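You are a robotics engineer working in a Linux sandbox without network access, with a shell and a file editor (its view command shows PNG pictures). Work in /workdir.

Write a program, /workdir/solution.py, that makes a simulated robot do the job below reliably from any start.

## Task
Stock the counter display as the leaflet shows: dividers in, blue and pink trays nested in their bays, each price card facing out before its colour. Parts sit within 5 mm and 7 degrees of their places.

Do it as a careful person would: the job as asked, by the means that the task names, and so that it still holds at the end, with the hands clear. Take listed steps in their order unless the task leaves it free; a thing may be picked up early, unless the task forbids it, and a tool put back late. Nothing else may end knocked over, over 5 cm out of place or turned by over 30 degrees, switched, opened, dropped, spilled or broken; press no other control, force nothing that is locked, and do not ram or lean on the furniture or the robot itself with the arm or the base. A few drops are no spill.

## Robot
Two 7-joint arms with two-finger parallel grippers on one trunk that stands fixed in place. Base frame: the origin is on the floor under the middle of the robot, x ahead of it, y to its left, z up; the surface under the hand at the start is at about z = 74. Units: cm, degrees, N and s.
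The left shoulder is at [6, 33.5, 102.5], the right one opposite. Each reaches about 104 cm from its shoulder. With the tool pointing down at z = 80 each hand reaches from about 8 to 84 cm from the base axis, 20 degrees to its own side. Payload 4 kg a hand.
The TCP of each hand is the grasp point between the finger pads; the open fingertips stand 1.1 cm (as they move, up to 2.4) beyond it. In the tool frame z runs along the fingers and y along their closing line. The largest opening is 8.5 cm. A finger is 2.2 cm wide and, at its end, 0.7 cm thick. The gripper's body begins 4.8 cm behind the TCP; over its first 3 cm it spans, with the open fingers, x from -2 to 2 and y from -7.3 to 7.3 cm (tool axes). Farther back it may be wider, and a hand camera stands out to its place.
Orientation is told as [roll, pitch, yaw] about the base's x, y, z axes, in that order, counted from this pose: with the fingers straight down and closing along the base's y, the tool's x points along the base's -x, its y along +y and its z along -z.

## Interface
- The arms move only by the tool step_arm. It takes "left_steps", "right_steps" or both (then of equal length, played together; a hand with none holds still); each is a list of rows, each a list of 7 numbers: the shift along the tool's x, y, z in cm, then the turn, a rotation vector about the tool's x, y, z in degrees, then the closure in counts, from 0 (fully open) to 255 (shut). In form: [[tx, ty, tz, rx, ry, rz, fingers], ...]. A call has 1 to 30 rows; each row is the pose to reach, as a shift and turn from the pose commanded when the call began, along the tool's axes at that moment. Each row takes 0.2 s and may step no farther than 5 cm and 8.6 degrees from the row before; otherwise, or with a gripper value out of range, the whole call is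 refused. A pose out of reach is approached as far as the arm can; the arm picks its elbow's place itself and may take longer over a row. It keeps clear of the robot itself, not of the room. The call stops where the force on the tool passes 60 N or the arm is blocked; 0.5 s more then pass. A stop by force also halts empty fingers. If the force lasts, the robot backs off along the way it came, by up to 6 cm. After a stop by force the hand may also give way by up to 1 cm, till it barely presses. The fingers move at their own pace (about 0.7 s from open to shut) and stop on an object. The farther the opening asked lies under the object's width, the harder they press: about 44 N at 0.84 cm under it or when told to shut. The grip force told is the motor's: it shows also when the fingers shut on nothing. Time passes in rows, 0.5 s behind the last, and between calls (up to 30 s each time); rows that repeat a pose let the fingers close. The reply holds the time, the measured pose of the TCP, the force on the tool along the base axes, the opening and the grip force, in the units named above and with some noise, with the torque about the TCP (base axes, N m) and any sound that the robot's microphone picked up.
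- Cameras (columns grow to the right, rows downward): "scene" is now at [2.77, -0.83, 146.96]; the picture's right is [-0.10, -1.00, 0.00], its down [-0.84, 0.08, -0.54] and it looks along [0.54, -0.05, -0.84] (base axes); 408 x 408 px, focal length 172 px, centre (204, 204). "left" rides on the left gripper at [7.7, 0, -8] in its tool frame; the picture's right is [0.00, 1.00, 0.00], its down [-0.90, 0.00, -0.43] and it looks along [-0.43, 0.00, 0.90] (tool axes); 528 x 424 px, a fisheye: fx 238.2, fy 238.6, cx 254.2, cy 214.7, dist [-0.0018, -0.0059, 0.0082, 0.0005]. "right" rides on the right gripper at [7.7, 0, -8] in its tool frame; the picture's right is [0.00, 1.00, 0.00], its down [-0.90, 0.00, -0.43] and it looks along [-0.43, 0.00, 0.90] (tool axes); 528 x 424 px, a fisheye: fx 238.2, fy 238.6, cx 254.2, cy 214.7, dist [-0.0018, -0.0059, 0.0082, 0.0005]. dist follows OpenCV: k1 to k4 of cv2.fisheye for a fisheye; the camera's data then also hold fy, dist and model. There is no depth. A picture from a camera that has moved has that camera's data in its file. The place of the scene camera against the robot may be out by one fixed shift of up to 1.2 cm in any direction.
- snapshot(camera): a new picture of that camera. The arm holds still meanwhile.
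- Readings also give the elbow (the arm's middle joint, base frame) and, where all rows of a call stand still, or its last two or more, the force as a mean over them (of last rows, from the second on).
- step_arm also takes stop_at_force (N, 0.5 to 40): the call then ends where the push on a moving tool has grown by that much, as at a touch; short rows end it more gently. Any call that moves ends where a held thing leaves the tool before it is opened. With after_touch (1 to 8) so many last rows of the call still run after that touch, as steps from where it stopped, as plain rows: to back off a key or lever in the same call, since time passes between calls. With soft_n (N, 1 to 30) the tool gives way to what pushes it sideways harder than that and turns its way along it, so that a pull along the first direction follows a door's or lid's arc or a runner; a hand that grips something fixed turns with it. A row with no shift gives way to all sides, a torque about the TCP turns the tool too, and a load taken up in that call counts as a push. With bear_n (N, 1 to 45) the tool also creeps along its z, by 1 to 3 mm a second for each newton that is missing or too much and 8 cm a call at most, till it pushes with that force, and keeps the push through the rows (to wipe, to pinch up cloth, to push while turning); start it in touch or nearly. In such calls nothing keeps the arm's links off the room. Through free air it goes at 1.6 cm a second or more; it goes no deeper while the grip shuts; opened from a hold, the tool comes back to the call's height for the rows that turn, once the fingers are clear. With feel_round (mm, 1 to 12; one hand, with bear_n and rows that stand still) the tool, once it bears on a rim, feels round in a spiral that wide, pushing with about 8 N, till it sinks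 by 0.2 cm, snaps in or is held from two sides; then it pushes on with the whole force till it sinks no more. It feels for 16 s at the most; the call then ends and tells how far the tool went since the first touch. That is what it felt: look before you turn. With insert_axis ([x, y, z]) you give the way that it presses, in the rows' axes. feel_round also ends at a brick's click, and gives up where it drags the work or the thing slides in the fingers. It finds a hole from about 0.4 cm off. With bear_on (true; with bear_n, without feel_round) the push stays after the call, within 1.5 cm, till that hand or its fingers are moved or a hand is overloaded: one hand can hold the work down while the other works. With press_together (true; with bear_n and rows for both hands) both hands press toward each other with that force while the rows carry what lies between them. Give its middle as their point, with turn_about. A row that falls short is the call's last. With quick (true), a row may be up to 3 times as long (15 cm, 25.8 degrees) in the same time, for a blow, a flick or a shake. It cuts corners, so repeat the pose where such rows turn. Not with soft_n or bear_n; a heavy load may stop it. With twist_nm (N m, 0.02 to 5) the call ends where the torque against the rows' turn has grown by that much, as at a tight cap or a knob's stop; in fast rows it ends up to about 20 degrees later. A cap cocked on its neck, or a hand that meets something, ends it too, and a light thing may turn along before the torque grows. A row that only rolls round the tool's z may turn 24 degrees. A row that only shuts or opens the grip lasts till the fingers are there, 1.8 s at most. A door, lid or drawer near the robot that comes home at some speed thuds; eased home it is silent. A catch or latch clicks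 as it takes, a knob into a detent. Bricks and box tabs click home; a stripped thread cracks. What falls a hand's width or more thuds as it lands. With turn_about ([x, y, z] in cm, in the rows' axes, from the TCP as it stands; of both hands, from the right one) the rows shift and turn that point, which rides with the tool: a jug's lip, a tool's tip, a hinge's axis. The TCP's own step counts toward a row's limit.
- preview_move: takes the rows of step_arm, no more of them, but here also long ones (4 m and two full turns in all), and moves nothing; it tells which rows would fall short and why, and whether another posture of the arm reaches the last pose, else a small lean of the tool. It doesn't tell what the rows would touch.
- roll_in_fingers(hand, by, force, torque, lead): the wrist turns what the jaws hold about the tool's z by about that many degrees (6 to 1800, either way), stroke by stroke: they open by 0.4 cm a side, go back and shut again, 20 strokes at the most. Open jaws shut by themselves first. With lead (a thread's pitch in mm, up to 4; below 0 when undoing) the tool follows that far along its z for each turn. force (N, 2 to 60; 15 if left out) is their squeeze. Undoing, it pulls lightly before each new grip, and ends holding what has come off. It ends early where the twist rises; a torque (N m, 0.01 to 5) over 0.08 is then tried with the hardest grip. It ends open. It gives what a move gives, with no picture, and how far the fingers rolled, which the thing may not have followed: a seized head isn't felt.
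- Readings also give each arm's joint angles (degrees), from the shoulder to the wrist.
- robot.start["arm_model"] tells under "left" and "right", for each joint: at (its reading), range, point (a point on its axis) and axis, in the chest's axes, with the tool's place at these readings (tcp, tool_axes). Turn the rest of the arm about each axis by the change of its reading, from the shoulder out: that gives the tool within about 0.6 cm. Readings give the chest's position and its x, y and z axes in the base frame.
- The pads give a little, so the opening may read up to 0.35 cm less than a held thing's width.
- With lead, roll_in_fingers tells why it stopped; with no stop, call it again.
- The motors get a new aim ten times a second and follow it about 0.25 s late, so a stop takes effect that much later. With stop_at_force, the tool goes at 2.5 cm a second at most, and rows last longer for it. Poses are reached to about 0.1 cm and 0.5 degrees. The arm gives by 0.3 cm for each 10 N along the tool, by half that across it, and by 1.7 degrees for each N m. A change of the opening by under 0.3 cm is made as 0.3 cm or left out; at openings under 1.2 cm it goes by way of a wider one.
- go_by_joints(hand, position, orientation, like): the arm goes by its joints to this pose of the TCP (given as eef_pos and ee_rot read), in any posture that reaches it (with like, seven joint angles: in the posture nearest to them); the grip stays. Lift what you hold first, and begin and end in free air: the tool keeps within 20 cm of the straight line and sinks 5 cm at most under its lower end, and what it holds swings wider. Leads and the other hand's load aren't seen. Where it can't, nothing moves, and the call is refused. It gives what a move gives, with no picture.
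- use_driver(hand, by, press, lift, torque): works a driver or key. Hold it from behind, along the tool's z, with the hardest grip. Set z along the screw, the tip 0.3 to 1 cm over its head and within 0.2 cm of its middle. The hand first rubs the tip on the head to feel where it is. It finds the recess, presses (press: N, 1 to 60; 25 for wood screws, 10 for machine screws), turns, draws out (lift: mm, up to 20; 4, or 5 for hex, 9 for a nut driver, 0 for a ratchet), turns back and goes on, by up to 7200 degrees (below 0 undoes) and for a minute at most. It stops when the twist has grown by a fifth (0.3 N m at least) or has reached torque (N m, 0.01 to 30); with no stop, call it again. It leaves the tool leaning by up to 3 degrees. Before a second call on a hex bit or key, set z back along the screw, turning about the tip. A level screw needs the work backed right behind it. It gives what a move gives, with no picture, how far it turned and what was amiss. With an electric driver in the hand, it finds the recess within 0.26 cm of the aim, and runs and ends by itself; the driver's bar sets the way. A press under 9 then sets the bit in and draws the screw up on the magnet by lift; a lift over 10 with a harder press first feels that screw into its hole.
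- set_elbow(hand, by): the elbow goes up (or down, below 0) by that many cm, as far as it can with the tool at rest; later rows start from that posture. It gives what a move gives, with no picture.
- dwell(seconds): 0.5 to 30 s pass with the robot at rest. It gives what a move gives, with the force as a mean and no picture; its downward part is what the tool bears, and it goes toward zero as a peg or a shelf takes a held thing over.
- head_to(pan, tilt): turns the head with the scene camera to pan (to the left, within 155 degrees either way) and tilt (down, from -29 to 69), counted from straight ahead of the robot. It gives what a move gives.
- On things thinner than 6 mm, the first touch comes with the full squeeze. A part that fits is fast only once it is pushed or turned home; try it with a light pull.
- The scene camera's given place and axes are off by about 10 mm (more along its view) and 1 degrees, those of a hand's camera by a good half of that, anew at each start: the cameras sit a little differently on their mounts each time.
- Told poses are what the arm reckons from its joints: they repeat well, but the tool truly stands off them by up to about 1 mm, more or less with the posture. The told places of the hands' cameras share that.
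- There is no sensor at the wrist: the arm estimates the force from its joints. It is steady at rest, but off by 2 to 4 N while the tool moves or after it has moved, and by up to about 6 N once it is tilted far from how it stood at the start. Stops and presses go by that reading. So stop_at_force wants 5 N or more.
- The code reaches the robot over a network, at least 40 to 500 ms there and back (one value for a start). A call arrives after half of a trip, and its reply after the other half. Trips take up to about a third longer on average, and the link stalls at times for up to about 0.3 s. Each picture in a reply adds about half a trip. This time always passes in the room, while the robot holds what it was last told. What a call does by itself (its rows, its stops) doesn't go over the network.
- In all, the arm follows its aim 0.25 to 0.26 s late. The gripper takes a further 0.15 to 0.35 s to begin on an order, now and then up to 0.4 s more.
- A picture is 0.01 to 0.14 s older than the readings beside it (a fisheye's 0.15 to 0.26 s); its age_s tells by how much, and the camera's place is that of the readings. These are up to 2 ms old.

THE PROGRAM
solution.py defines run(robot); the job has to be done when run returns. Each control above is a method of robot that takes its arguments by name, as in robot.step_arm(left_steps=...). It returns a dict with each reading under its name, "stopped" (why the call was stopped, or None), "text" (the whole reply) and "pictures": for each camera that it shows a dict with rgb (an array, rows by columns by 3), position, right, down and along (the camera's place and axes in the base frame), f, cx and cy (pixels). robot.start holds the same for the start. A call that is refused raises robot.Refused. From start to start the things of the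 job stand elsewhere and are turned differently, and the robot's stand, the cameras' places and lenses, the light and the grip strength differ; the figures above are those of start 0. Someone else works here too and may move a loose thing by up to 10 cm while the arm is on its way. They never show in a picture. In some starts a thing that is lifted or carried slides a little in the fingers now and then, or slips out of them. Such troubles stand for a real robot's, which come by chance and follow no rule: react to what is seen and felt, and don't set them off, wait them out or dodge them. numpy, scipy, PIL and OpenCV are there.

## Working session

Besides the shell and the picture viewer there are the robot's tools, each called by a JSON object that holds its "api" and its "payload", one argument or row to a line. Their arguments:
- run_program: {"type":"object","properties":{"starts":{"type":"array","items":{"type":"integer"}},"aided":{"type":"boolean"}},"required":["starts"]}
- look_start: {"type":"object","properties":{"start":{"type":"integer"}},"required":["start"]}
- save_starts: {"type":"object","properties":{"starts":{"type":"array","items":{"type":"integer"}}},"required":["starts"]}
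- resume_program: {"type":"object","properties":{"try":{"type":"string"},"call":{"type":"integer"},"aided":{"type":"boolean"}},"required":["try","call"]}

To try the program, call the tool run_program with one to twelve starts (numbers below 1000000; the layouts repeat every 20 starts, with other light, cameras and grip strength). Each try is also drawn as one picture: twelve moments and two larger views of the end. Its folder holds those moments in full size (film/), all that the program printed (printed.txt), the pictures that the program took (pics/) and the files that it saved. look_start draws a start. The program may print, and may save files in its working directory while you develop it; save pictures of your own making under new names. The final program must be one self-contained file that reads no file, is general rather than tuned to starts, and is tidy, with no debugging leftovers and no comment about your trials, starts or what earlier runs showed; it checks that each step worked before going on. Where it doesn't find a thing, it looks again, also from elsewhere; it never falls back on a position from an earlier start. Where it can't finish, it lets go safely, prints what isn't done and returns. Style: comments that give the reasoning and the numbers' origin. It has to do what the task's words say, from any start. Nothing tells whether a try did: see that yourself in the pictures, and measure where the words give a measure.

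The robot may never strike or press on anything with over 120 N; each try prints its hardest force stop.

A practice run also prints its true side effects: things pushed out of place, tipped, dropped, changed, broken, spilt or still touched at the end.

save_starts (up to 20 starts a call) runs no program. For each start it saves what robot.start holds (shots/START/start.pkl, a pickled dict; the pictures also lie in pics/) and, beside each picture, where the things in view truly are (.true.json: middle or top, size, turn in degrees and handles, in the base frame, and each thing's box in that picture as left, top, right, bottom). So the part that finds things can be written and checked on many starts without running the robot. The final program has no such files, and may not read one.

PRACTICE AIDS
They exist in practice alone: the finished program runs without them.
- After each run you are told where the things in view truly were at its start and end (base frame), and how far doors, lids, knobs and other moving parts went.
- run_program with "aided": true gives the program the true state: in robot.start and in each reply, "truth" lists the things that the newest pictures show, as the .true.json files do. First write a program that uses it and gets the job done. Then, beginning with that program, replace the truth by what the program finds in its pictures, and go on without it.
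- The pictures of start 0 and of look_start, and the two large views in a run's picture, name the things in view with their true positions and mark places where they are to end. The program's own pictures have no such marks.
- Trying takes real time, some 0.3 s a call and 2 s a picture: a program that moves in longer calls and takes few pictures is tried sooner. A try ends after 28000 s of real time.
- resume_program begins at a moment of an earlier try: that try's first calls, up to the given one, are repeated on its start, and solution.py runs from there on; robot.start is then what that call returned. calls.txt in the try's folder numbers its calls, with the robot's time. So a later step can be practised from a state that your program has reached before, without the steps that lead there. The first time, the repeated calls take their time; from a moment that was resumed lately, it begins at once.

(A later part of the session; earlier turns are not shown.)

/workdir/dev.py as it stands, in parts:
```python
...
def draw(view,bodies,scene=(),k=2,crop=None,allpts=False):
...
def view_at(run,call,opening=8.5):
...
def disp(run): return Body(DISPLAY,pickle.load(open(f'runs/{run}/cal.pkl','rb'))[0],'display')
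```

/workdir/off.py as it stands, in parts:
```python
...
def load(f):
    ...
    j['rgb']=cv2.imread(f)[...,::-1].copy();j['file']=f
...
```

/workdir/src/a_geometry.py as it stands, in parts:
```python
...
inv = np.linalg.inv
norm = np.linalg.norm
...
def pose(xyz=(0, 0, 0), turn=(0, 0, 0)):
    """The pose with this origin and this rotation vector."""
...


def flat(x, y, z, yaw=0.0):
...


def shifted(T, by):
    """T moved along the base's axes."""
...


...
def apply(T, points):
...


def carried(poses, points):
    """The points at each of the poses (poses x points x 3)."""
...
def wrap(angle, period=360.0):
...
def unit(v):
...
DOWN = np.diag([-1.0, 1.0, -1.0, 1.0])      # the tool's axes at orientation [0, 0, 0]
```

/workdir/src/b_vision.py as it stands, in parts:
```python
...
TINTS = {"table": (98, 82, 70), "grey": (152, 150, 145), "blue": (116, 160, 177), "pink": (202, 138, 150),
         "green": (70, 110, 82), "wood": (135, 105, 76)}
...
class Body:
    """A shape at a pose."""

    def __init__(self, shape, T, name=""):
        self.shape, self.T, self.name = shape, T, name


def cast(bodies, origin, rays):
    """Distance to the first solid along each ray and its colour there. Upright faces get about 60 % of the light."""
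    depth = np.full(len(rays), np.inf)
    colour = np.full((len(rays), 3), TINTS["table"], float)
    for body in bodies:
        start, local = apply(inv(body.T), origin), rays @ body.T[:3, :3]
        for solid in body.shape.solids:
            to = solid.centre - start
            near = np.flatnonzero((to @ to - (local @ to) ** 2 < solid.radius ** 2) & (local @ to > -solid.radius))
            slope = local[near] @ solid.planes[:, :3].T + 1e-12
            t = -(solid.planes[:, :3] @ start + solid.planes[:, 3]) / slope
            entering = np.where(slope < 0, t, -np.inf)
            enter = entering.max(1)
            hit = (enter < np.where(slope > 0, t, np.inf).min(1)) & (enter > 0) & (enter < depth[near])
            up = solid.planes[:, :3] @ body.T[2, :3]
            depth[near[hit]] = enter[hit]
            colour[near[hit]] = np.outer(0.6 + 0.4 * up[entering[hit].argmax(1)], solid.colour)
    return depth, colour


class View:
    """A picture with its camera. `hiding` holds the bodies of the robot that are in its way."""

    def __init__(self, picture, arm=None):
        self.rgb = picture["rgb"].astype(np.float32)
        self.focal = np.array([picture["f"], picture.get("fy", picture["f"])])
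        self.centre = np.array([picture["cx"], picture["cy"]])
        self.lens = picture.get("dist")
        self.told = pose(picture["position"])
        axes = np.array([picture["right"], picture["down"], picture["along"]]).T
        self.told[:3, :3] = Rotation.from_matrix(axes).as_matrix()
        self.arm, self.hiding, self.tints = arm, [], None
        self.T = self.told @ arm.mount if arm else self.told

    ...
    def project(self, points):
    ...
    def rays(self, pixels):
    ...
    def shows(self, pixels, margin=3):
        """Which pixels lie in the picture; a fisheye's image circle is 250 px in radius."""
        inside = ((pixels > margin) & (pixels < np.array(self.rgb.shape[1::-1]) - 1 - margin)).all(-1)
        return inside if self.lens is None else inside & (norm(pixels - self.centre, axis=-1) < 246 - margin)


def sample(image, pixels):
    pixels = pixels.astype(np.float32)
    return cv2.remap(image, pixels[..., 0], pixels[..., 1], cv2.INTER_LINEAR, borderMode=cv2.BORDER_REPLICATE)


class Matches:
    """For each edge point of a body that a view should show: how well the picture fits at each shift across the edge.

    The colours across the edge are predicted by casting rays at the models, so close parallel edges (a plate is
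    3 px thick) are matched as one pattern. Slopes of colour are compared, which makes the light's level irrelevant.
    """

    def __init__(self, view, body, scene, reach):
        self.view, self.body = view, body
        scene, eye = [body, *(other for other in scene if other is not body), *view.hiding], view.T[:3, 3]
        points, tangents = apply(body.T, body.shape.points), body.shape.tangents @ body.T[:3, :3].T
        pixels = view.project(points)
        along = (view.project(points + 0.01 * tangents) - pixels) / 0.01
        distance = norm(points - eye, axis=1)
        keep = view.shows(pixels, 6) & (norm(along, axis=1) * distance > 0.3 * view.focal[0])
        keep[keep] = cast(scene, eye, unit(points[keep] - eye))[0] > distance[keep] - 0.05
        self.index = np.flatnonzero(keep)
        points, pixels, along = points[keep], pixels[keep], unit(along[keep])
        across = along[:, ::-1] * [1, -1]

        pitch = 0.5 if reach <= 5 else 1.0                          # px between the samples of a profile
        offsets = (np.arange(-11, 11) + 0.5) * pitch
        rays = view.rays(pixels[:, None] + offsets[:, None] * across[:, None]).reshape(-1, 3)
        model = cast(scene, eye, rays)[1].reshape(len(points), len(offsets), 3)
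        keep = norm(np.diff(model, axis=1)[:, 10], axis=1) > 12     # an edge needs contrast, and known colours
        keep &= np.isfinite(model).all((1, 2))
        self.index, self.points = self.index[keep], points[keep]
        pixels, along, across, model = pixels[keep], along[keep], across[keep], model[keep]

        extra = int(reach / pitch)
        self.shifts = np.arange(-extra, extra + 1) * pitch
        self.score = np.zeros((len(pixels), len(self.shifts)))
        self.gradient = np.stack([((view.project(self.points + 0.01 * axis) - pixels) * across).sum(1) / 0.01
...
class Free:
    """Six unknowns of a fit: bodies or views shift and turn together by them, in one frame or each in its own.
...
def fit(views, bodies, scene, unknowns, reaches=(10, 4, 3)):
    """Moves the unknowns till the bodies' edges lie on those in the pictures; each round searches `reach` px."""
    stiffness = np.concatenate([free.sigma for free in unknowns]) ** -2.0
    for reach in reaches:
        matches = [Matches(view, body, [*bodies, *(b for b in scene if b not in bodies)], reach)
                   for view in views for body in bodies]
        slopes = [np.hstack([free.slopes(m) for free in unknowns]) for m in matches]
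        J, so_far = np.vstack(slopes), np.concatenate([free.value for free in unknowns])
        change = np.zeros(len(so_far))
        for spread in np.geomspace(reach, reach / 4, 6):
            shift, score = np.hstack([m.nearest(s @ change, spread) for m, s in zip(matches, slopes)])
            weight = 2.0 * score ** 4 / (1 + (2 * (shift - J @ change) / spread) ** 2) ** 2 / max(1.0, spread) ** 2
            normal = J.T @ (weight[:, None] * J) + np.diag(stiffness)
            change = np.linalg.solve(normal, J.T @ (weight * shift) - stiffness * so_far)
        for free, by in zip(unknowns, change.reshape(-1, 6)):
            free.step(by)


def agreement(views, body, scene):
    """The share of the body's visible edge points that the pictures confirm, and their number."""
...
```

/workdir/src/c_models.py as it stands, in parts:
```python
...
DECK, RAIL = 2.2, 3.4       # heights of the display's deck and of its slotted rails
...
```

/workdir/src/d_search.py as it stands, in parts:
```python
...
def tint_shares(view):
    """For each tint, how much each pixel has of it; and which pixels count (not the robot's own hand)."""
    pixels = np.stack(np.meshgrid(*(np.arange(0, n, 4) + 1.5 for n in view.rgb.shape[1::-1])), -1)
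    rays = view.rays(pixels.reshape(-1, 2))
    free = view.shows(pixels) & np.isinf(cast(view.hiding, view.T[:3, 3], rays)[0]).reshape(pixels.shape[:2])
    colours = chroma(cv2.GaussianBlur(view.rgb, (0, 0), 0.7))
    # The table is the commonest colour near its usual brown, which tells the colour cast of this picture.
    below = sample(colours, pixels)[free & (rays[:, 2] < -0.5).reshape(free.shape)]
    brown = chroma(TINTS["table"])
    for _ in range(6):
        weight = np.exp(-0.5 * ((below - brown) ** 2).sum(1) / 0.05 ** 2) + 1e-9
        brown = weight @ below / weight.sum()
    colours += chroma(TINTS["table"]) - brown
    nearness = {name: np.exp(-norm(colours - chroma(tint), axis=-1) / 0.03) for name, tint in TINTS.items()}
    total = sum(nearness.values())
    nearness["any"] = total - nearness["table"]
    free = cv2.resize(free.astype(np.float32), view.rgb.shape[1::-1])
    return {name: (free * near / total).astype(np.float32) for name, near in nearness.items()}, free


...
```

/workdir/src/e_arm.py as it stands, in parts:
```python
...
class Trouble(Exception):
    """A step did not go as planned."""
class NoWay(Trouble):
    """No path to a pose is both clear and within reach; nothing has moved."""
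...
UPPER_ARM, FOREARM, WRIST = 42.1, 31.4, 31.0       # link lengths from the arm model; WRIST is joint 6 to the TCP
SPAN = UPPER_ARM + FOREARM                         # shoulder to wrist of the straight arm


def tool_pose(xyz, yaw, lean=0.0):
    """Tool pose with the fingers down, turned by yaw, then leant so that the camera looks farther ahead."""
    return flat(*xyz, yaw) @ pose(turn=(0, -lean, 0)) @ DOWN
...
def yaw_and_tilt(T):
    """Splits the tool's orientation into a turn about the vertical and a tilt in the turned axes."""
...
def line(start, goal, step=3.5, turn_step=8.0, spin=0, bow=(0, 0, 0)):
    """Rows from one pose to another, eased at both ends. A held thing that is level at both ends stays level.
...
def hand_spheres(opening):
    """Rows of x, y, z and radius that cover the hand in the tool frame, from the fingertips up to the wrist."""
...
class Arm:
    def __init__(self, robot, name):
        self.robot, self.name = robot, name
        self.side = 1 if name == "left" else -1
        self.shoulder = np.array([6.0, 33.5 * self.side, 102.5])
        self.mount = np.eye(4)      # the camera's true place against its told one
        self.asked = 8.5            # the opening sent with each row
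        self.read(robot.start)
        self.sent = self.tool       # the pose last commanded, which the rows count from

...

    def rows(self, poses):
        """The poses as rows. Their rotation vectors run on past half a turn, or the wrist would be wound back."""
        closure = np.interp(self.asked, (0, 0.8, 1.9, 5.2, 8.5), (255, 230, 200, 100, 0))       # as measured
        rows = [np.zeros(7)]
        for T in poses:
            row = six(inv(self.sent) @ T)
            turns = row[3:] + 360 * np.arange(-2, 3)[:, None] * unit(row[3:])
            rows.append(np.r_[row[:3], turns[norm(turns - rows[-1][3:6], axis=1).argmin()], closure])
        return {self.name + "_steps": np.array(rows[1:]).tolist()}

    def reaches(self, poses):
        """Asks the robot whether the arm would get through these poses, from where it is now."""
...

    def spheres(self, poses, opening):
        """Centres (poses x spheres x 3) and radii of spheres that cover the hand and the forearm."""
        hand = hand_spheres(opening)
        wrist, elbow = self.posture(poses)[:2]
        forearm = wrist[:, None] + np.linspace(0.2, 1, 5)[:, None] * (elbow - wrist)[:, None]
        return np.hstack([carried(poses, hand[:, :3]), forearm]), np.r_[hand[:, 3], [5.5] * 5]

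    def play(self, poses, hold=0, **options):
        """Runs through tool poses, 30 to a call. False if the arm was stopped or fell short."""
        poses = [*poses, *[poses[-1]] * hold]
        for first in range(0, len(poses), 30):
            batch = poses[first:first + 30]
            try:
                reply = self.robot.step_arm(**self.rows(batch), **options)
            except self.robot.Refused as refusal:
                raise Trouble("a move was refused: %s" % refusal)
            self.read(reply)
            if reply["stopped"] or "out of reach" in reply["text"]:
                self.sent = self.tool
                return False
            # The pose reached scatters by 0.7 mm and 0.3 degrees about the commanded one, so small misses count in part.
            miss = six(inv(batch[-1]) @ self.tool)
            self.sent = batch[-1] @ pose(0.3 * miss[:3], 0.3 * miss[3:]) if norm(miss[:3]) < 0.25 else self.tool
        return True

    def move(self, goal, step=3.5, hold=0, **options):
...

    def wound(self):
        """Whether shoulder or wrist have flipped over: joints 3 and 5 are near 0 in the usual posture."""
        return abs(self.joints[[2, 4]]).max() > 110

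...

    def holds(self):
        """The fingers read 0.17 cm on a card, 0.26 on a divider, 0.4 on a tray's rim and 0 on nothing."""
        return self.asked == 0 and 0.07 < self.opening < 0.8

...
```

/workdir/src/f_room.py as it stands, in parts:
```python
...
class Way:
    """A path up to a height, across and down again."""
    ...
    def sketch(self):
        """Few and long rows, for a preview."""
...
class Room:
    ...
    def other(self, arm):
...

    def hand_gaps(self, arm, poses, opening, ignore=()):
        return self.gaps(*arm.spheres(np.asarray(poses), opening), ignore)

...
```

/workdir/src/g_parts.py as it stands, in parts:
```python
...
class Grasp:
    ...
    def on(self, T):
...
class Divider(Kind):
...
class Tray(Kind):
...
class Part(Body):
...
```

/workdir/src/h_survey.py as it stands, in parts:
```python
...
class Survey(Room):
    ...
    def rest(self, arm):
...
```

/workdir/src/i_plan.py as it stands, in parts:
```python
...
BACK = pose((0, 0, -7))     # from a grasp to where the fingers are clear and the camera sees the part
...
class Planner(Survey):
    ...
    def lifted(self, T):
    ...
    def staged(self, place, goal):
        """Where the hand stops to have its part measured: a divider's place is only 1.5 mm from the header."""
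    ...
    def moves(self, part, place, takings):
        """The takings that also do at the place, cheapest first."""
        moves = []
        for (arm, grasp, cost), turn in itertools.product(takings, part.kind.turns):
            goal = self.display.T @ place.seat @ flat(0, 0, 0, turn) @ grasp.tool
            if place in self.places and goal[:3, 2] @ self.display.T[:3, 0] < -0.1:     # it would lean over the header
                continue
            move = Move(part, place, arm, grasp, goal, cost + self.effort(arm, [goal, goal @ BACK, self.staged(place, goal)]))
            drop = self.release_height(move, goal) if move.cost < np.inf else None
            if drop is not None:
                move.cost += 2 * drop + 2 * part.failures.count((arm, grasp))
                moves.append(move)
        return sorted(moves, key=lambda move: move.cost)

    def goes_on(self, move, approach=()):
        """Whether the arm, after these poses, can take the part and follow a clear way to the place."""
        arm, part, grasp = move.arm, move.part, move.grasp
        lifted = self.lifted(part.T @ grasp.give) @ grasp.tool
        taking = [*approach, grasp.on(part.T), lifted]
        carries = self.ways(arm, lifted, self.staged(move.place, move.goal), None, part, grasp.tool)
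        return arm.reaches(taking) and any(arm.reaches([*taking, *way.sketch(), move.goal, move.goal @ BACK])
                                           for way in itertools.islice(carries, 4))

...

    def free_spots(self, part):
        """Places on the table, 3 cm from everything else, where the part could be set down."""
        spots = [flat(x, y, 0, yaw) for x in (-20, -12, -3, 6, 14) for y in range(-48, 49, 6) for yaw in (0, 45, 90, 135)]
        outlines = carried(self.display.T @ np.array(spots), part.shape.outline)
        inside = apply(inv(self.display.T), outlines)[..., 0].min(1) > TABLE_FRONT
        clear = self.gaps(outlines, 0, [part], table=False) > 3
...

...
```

View /workdir/v/a.png

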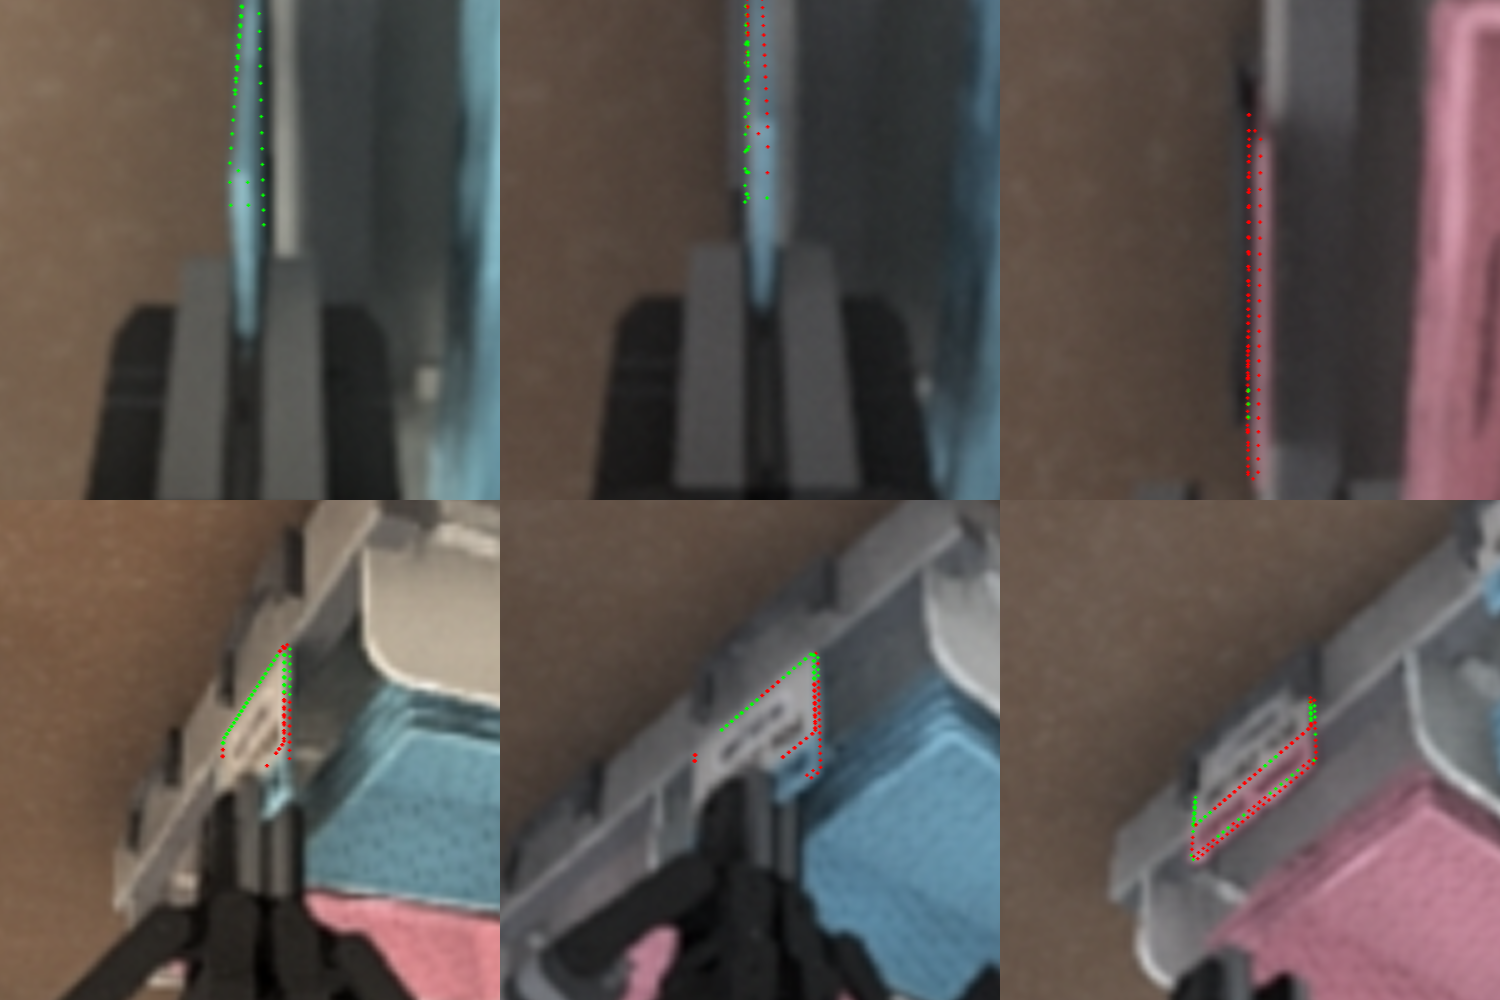

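```bash
cd /workdir && python3 - <<'EOF'
def sub(f, a, b):
    s=open(f).read(); assert s.count(a)==1, (f,a); open(f,'w').write(s.replace(a,b))
def between(f, a, b, new):
    s=open(f).read(); i=s.index(a); j=s.index(b,i) if b else len(s); open(f,'w').write(s[:i]+new+s[j:])
E='src/e_arm.py'
sub(E,'''SPAN = UPPER_ARM + FOREARM                         # shoulder to wrist of the straight arm
''','''SPAN = UPPER_ARM + FOREARM                         # shoulder to wrist of the straight arm
# Paths keep a little inside the joints' ends. Joint 3 also stays under 90 degrees and joint 6 keeps its sign:
# otherwise shoulder or wrist flip over, and the arm is left jammed against its ends.
JOINT_RANGE = np.array([(-150, 150), (-60, 120), (-85, 85), (6, 143), (-165, 165), (8, 115), (-172, 172)]).T
''')
between(E,'        self.read(robot.start)\n','    def rows(self','''        model, chest = robot.start["arm_model"][name], robot.start["chest position"]
        self.zero, self.axes, self.pivots = np.array(model["at"]), unit(np.array(model["axis"])), np.add(model["point"], chest)
        self.zero_tool = pose(np.add(model["tcp"], chest))
        self.zero_tool[:3, :3] = np.transpose(model["tool_axes"])
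        self.twists = np.zeros((7, 4, 4))
        self.twists[:, :3, :3] = np.cross(np.eye(3), self.axes[:, None])
        self.twists[:, :3, 3] = np.cross(self.pivots, self.axes)
        self.read(robot.start)
        self.sent = self.tool       # the pose last commanded, which the rows count from

    def read(self, reply):
        self.tool = pose(reply[self.name + "_eef_pos"])
        self.tool[:3, :3] = Rotation.from_euler("xyz", reply[self.name + "_ee_rot"], degrees=True).as_matrix()
        self.tool = self.tool @ DOWN
        self.opening = reply[self.name + "_opening"]
        self.joints = np.array(reply[self.name + "_joint angles"])
        self.elbow = np.array(reply[self.name + "_elbow"])
        self.stopped = reply.get("stopped")

    def high_elbows(self, poses):
        """The wrist, and the elbow at its highest, for these tool poses."""
        wrist = poses[:, :3, 3] - WRIST * poses[:, :3, 2]
        span = norm(wrist - self.shoulder, axis=1, keepdims=True)
        along = (wrist - self.shoulder) / span
        rise = np.arccos(np.clip((span ** 2 + UPPER_ARM ** 2 - FOREARM ** 2) / (2 * UPPER_ARM * span), -1, 1))
        up = unit([0, 0, 1] - along[:, 2:] * along)
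        return wrist, self.shoulder + UPPER_ARM * (np.cos(rise) * along + np.sin(rise) * up)

    def strain(self, poses):
        """A quick cost that grows as poses near the arm's limits, with a high elbow; infinite if out of reach.

        Joint 4 folds to a span of 25 cm; `bend` is joint 6 and `twist` is joint 7.
        """
        poses = np.asarray(poses)
        wrist, elbow = self.high_elbows(poses)
        x, y, z = np.einsum("nij,ni->jn", poses[:, :3, :3], wrist - elbow)
        span, bend, twist = norm(wrist - self.shoulder, axis=1), *np.degrees(np.arctan2([np.hypot(x, y), abs(y)], [z, x]))
        spare = np.array([SPAN - span.max(), span.min() - 25, (118 - bend.max()) / 5])
        if spare.min() < 0:
            return np.inf
        return (2 / (spare + 0.05)).sum() + max(0, 25 - bend.min()) / 6 + max(0, twist.max() - 145) / 15

    def follow(self, joints, poses):
        """Predicts a path: the joints at its end, the elbow along it and a cost. None if it leaves the joints' range.

        The arm takes the least joint motion that moves the tool as asked; so reckoned, the joints come out within 2 degrees.
        """
        low, high = np.minimum(JOINT_RANGE[0], joints - 1), np.maximum(JOINT_RANGE[1], joints + 1)
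        spare, elbows = np.inf, []
        for T in poses:
            angles = np.radians(joints - self.zero)[:, None, None]
            turns = np.eye(4) + np.sin(angles) * self.twists + (1 - np.cos(angles)) * self.twists @ self.twists
            links = np.array(list(itertools.accumulate(turns, np.matmul)))
            tool = links[-1] @ self.zero_tool
            axes, pivots = (np.einsum("nij,nj->ni", links[:, :3, :3], each) for each in (self.axes, self.pivots))
            J = np.hstack([np.cross(axes, tool[:3, 3] - pivots - links[:, :3, 3]), axes]).T
            error = np.r_[T[:3, 3] - tool[:3, 3], np.cross(tool[:3, :3].T, T[:3, :3].T).sum(0) / 2]
            joints = joints + np.degrees(J.T @ np.linalg.solve(J @ J.T + 1e-6 * np.eye(6), error))
            spare = np.minimum(spare, np.minimum(joints - low, high - joints))
            if spare.min() < 0:
                return None
            elbows.append(pivots[3] + links[3, :3, 3])
        return joints, np.array(elbows), (15 / (spare + 3)).sum()

''')
between(E,'    def spheres(self','    def play(','''    def spheres(self, poses, opening, elbows=None):
        """Centres (poses x spheres x 3) and radii of spheres that cover the hand and the forearm."""
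        hand = hand_spheres(opening)
        wrist, elbow = self.high_elbows(poses)
        forearm = wrist[:, None] + np.linspace(0.2, 1, 5)[:, None] * ((elbow if elbows is None else elbows) - wrist)[:, None]
        return np.hstack([carried(poses, hand[:, :3]), forearm]), np.r_[hand[:, 3], [5.5] * 5]

''')
between(E,'    def wound(self','    def holds(','''    def raise_elbow(self):
        """The elbow drifts sideways from move to move; 0.6 cm under its top it has swung by about 12 degrees."""
        if self.high_elbows(self.tool[None])[1][0, 2] - self.elbow[2] > 0.6:
            try:
                self.read(self.robot.set_elbow(hand=self.name, by=30))
            except self.robot.Refused:
                pass        # ways are planned from the joints as they stand

''')
F='src/f_room.py'
between(F,'    def hand_gaps(',None,'''    def hand_gaps(self, arm, poses, opening, ignore=(), elbows=None):
        return self.gaps(*arm.spheres(np.asarray(poses), opening, elbows), ignore)

    def arm_gaps(self, arm, poses, other_pose, elbows=None):
        """For each pose, the distance between the two arms, less 2 cm for elbows that have swung."""
        points, radii = arm.spheres(np.asarray(poses), 3.0, elbows)
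        others, other_radii = self.other(arm).spheres(other_pose[None], 8.5)
        return (norm(points[:, :, None] - others[0], axis=-1) - radii[:, None] - other_radii).min((1, 2)) - 2

    def ways(self, arm, joints, start, goal, load=None, grasp=None, then=()):
        """Ways within the joints' range that keep 2 cm from everything (less only close to tight ends), the plainest first.

        `grasp` is the pose of the tool in the frame of the load; `then` are poses to go on to in straight lines.
        """
        opening, held = (max(arm.asked, 2.0), []) if load is None else (0.5, [load])

        def room_at(poses, elbows=None):
            gaps = np.minimum(self.hand_gaps(arm, poses, opening, held, elbows),
                              self.arm_gaps(arm, poses, self.other(arm).tool, elbows))
            for body in held:
                gaps = np.minimum(gaps, self.gaps(carried(poses @ inv(grasp), body.shape.outline), 0, held))
            return gaps

        ends, low = room_at(np.array([start, goal])), min(start[2, 3], goal[2, 3])
        turn = wrap(yaw_and_tilt(goal)[0] - yaw_and_tilt(start)[0])
        onward = [T for a, b in zip([goal, *then], then) for T in line(a, b, 2)]
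        # Joint 7 takes most of a turn about the vertical, and the shoulder up to 90 degrees.
        spins = [spin for spin in (0, 360, -360) if abs(joints[6] - arm.side * (turn + spin)) < 265]
        for bow in ((0, 0, 0), (-10, 0, 0), (10, 0, 0), (0, 12 * arm.side, 0), (-20, 0, 0)):
            found = []
            # The lowest clear way and a high one are offered: height changes how the wrist winds.
            for spin, rises in itertools.product(spins, ((0, 2, 4, 6, 9, 13), (18, 24, 30))):
                for rise in rises:
                    way = Way(arm, start, goal, low + rise, spin, bow)
                    fine = np.array(way.poses(0.6))
                    course = arm.follow(joints, [*fine, *onward])
                    near = [gap - 0.2 + 0.4 * norm(fine[:, :3, 3] - T[:3, 3], axis=1) for gap, T in zip(ends, (start, goal))]
                    if course and (room_at(fine, course[1][:len(fine)]) > np.minimum(2.0, np.minimum(*near))).all():
                        way.joints = course[0]
                        found.append((course[2] + len(fine) / 15 + rise / 6, way))
                        break
            yield from (way for _, way in sorted(found, key=lambda entry: entry[0]))

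    def way_to(self, arm, goal, load=None, grasp=None, then=()):
        """The first clear way from here that the robot's own preview confirms."""
        for way in itertools.islice(self.ways(arm, arm.joints, arm.sent, goal, load, grasp, then), 6):
            if arm.reaches(way.sketch()):
                return way
        raise NoWay("no clear way for the %s hand" % arm.name)

    def travel(self, arm, goal, load=None, then=()):
        """Moves along a clear way and rests for two rows, since a picture is up to 0.26 s old.

        Where a row falls short all the same, a new way is planned from there.
        """
        grasp = None if load is None else inv(load.T) @ arm.tool
        for again in (False, True, True):
            if again or load is None:
                arm.raise_elbow()
            done = arm.play(self.way_to(arm, goal, load, grasp, then).poses(), hold=2)
            if load is not None:
                load.T = arm.tool @ inv(grasp)
                if not arm.holds():
                    raise Trouble("the %s slipped out of the fingers" % load.name)
            if done:
                return
            if arm.stopped:
                break
        raise Trouble("the %s hand did not get through" % arm.name)
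''')
P='src/i_plan.py'
between(P,'    def goes_on(','    def free_spots(','''    def taking(self, move):
        """The tool's poses before the part, on it, and with the part lifted."""
        at = move.grasp.on(move.part.T)
        return at @ BACK, at, self.lifted(move.part.T @ move.grasp.give) @ move.grasp.tool

    def workable(self, move):
        """Whether the arm can follow a clear way to the part and on to the place."""
        arm, (before, at, lifted) = move.arm, self.taking(move)
        self.rest(self.other(arm))
        arm.raise_elbow()
        arm.asked = move.grasp.opening
        try:
            approach = self.way_to(arm, before, then=(at, lifted))
        except NoWay:
            return False
        placing = move.goal, move.goal @ BACK
        carries = self.ways(arm, approach.joints, lifted, self.staged(move.place, move.goal), move.part, move.grasp.tool, placing)
        return any(arm.reaches([*approach.sketch(), at, lifted, *way.sketch(), *placing]) for way in itertools.islice(carries, 3))

''')
sub(P,'move.cost += 2 * drop +','move.cost += drop +')
B='src/b_vision.py'
sub(B,'''    """A shape at a pose."""

    def __init__(self, shape, T, name=""):
        self.shape, self.T, self.name = shape, T, name
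''','''    """A shape at a pose."""
    count = itertools.count(1)

    def __init__(self, shape, T, name=""):
        self.shape, self.T, self.name, self.number = shape, T, name, next(Body.count)
''')
between(B,'def cast(','class View','''def cast(bodies, origin, rays):
    """Distance to the first solid along each ray, its colour there and a number for that face (0 for the table).

    Upright faces get about 60 % of the light.
    """
    depth, face = np.full(len(rays), np.inf), np.zeros(len(rays), int)
    colour = np.full((len(rays), 3), TINTS["table"], float)
    for body in bodies:
        start, local = apply(inv(body.T), origin), rays @ body.T[:3, :3]
        for number, solid in enumerate(body.shape.solids):
            to = solid.centre - start
            ahead = local @ to
            near = np.flatnonzero((to @ to - ahead ** 2 < solid.radius ** 2) & (ahead > -solid.radius))
            if not len(near):
                continue
            slope = local[near] @ solid.planes[:, :3].T + 1e-12
            t = -(solid.planes[:, :3] @ start + solid.planes[:, 3]) / slope
            entering = np.where(slope < 0, t, -np.inf)
            enter = entering.max(1)
            hit = (enter < np.where(slope > 0, t, np.inf).min(1)) & (enter > 0) & (enter < depth[near])
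            up, plane = solid.planes[:, :3] @ body.T[2, :3], entering[hit].argmax(1)
            depth[near[hit]], face[near[hit]] = enter[hit], (body.number * 100 + number) * 100 + plane
            colour[near[hit]] = np.outer(0.6 + 0.4 * up[plane], solid.colour)
    return depth, colour, face


''')
sub(B,'self.arm, self.hiding, self.tints = arm, [], None','self.arm, self.hiding, self.tints, self.light = arm, [], None, {}')
sub(B,'''norm(pixels - self.centre, axis=-1) < 246 - margin)
''','''norm(pixels - self.centre, axis=-1) < 246 - margin)

    def grid(self, step):
        return np.stack(np.meshgrid(*(np.arange(0, n, step) + (step - 1) / 2 for n in self.rgb.shape[1::-1])), -1)

    def learn_light(self, bodies, scene):
        """Notes how bright the larger faces round the bodies are: upright ones vary by a factor of two with the lamps."""
        pixels, near = self.grid(3), np.zeros(self.grid(3).shape[:2], np.uint8)
        for body in bodies:
            outline = self.project(apply(body.T, body.shape.outline)) / 3
            cv2.fillConvexPoly(near, cv2.convexHull(outline.astype(np.int32)), 1)
        near = cv2.dilate(near, np.ones((11, 11))).astype(bool) & self.shows(pixels)
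        thin = 1 + near.sum() // 2500
        _, colour, face = cast([*scene, *self.hiding], self.T[:3, 3], self.rays(pixels[near][::thin]))
        ratio = sample(self.rgb, pixels)[near][::thin].sum(1) / colour.sum(1)
        face, ratio = face[np.isfinite(ratio)], ratio[np.isfinite(ratio)]
        self.light = {number: np.clip(np.median(ratio[face == number]) / np.median(ratio), 0.5, 1.6)
                      for number, count in zip(*np.unique(face, return_counts=True)) if count > 5}

    def colours(self, scene, pixels):
        """The colours that the models predict at these pixels."""
        _, colour, face = cast(scene, self.T[:3, 3], self.rays(pixels.reshape(-1, 2)))
        numbers, which = np.unique(face, return_inverse=True)
        light = np.array([self.light.get(number, 1.0) for number in numbers])[which]
        return (colour * light[:, None]).reshape(*pixels.shape[:-1], 3)
''')
sub(B,'''        rays = view.rays(pixels[:, None] + offsets[:, None] * across[:, None]).reshape(-1, 3)
        model = cast(scene, eye, rays)[1].reshape(len(points), len(offsets), 3)
''','''        model = view.colours(scene, pixels[:, None] + offsets[:, None] * across[:, None])
''')
sub(B,'''    for reach in reaches:
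        matches = [Matches(view, body, [*bodies, *(b for b in scene if b not in bodies)], reach)
                   for view in views for body in bodies]
''','''    scene = [*bodies, *(body for body in scene if body not in bodies)]
    for reach in reaches:
        for view in views:
            view.learn_light(bodies[:1], scene)
        matches = [Matches(view, body, scene, reach) for view in views for body in bodies]
''')
sub('src/d_search.py','pixels = np.stack(np.meshgrid(*(np.arange(0, n, 4) + 1.5 for n in view.rgb.shape[1::-1])), -1)','pixels = view.grid(4)')
EOF
cat > t21.py <<'EOF'
exec(open('dev.py').read())
import sys
if len(sys.argv)>1: View.learn_light=lambda *a:None
ims=[]
for run,c,gi,placed,dx in(('014_start6',119,0,[-12.8],0),('014_start6',122,0,[-12.8],0),('014_start6',156,0,[-12.8,0],1.55),('014_start6',159,0,[-12.8,0],1.55)):
    vs=[view_at(run,c-1,.29),view_at(run,c)];tool=vs[0].tool;vs[1].hiding+=vs[0].hiding
    k=Divider();p=Part(k,tool@inv(k.grasps[gi].tool));d=disp(run)
    d.T=shifted(d.T,(dx,0,0))
    sc=[Part(k,d.T@flat(0,y,DECK)) for y in placed]
    B,P=Tray('blue'),Tray('pink')
    sc+=[Part(K,flat(x,y,74,a+90)) for K,x,y,a in((B,70,27.1,-82),(B,59.2,46.4,-161),(P,49.8,25.2,-86),(P,77.5,47.3,37))]
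    U=[Free(k.slide,[p],tool),Free((0.1,0.1,0.05,0.02,0.02,0.15),[d]),Free([0.1]*6,[vs[1]])]
    t=time.time();fit(vs,[p,d],sc,U,(14,7,4,3));print('%.2f s'%(time.time()-t),U[0].value,[np.round(agreement([v],p,[d,*sc]),2) for v in vs],np.round(agreement(vs,d,[p,*sc]),2))
    ims+=[draw(v,[p,d],sc,k=3,crop=(apply(p.T,(0,0,1)),330)) for v in vs[1:]]
cv2.imwrite('v/a.png',np.hstack(ims[::2]))
EOF
python3 t21.py off; python3 t21.py
```

```text
0.28 s [-0.001 -0.    -0.107  0.    -0.037 -0.   ] [array([ 0.28, 20.  ]), array([ 0.43, 67.  ])] [  0.83 920.  ]
0.26 s [ 0.041  0.032 -0.109 -0.006 -0.756  0.015] [array([ 0.64, 47.  ]), array([  0.74, 124.  ])] [  0.8 771. ]
0.25 s [ 0.066  0.008 -0.019 -0.001 -0.16   0.004] [array([0.11, 8.  ]), array([  0.71, 111.  ])] [  0.88 797.  ]
0.23 s [-0.032  0.025 -0.133  0.001  0.769  0.014] [array([ 0.64, 47.  ]), array([ 0.52, 88.  ])] [  0.81 638.  ]
0.32 s [ 0.008  0.031 -0.128  0.    -0.406  0.024] [array([ 0.78, 18.  ]), array([  0.89, 136.  ])] [  0.89 935.  ]
0.30 s [ 0.027  0.027 -0.114 -0.002 -0.6    0.016] [array([ 0.68, 49.  ]), array([ 0.51, 84.  ])] [  0.84 768.  ]
0.29 s [ 0.058  0.028 -0.086  0.    -0.031  0.022] [array([ 0.86, 19.  ]), array([  0.95, 149.  ])] [  0.9 803. ]
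0.27 s [-0.012  0.032 -0.082 -0.004  0.53   0.02 ] [array([ 0.64, 47.  ]), array([  0.74, 126.  ])] [  0.86 657.  ]
```

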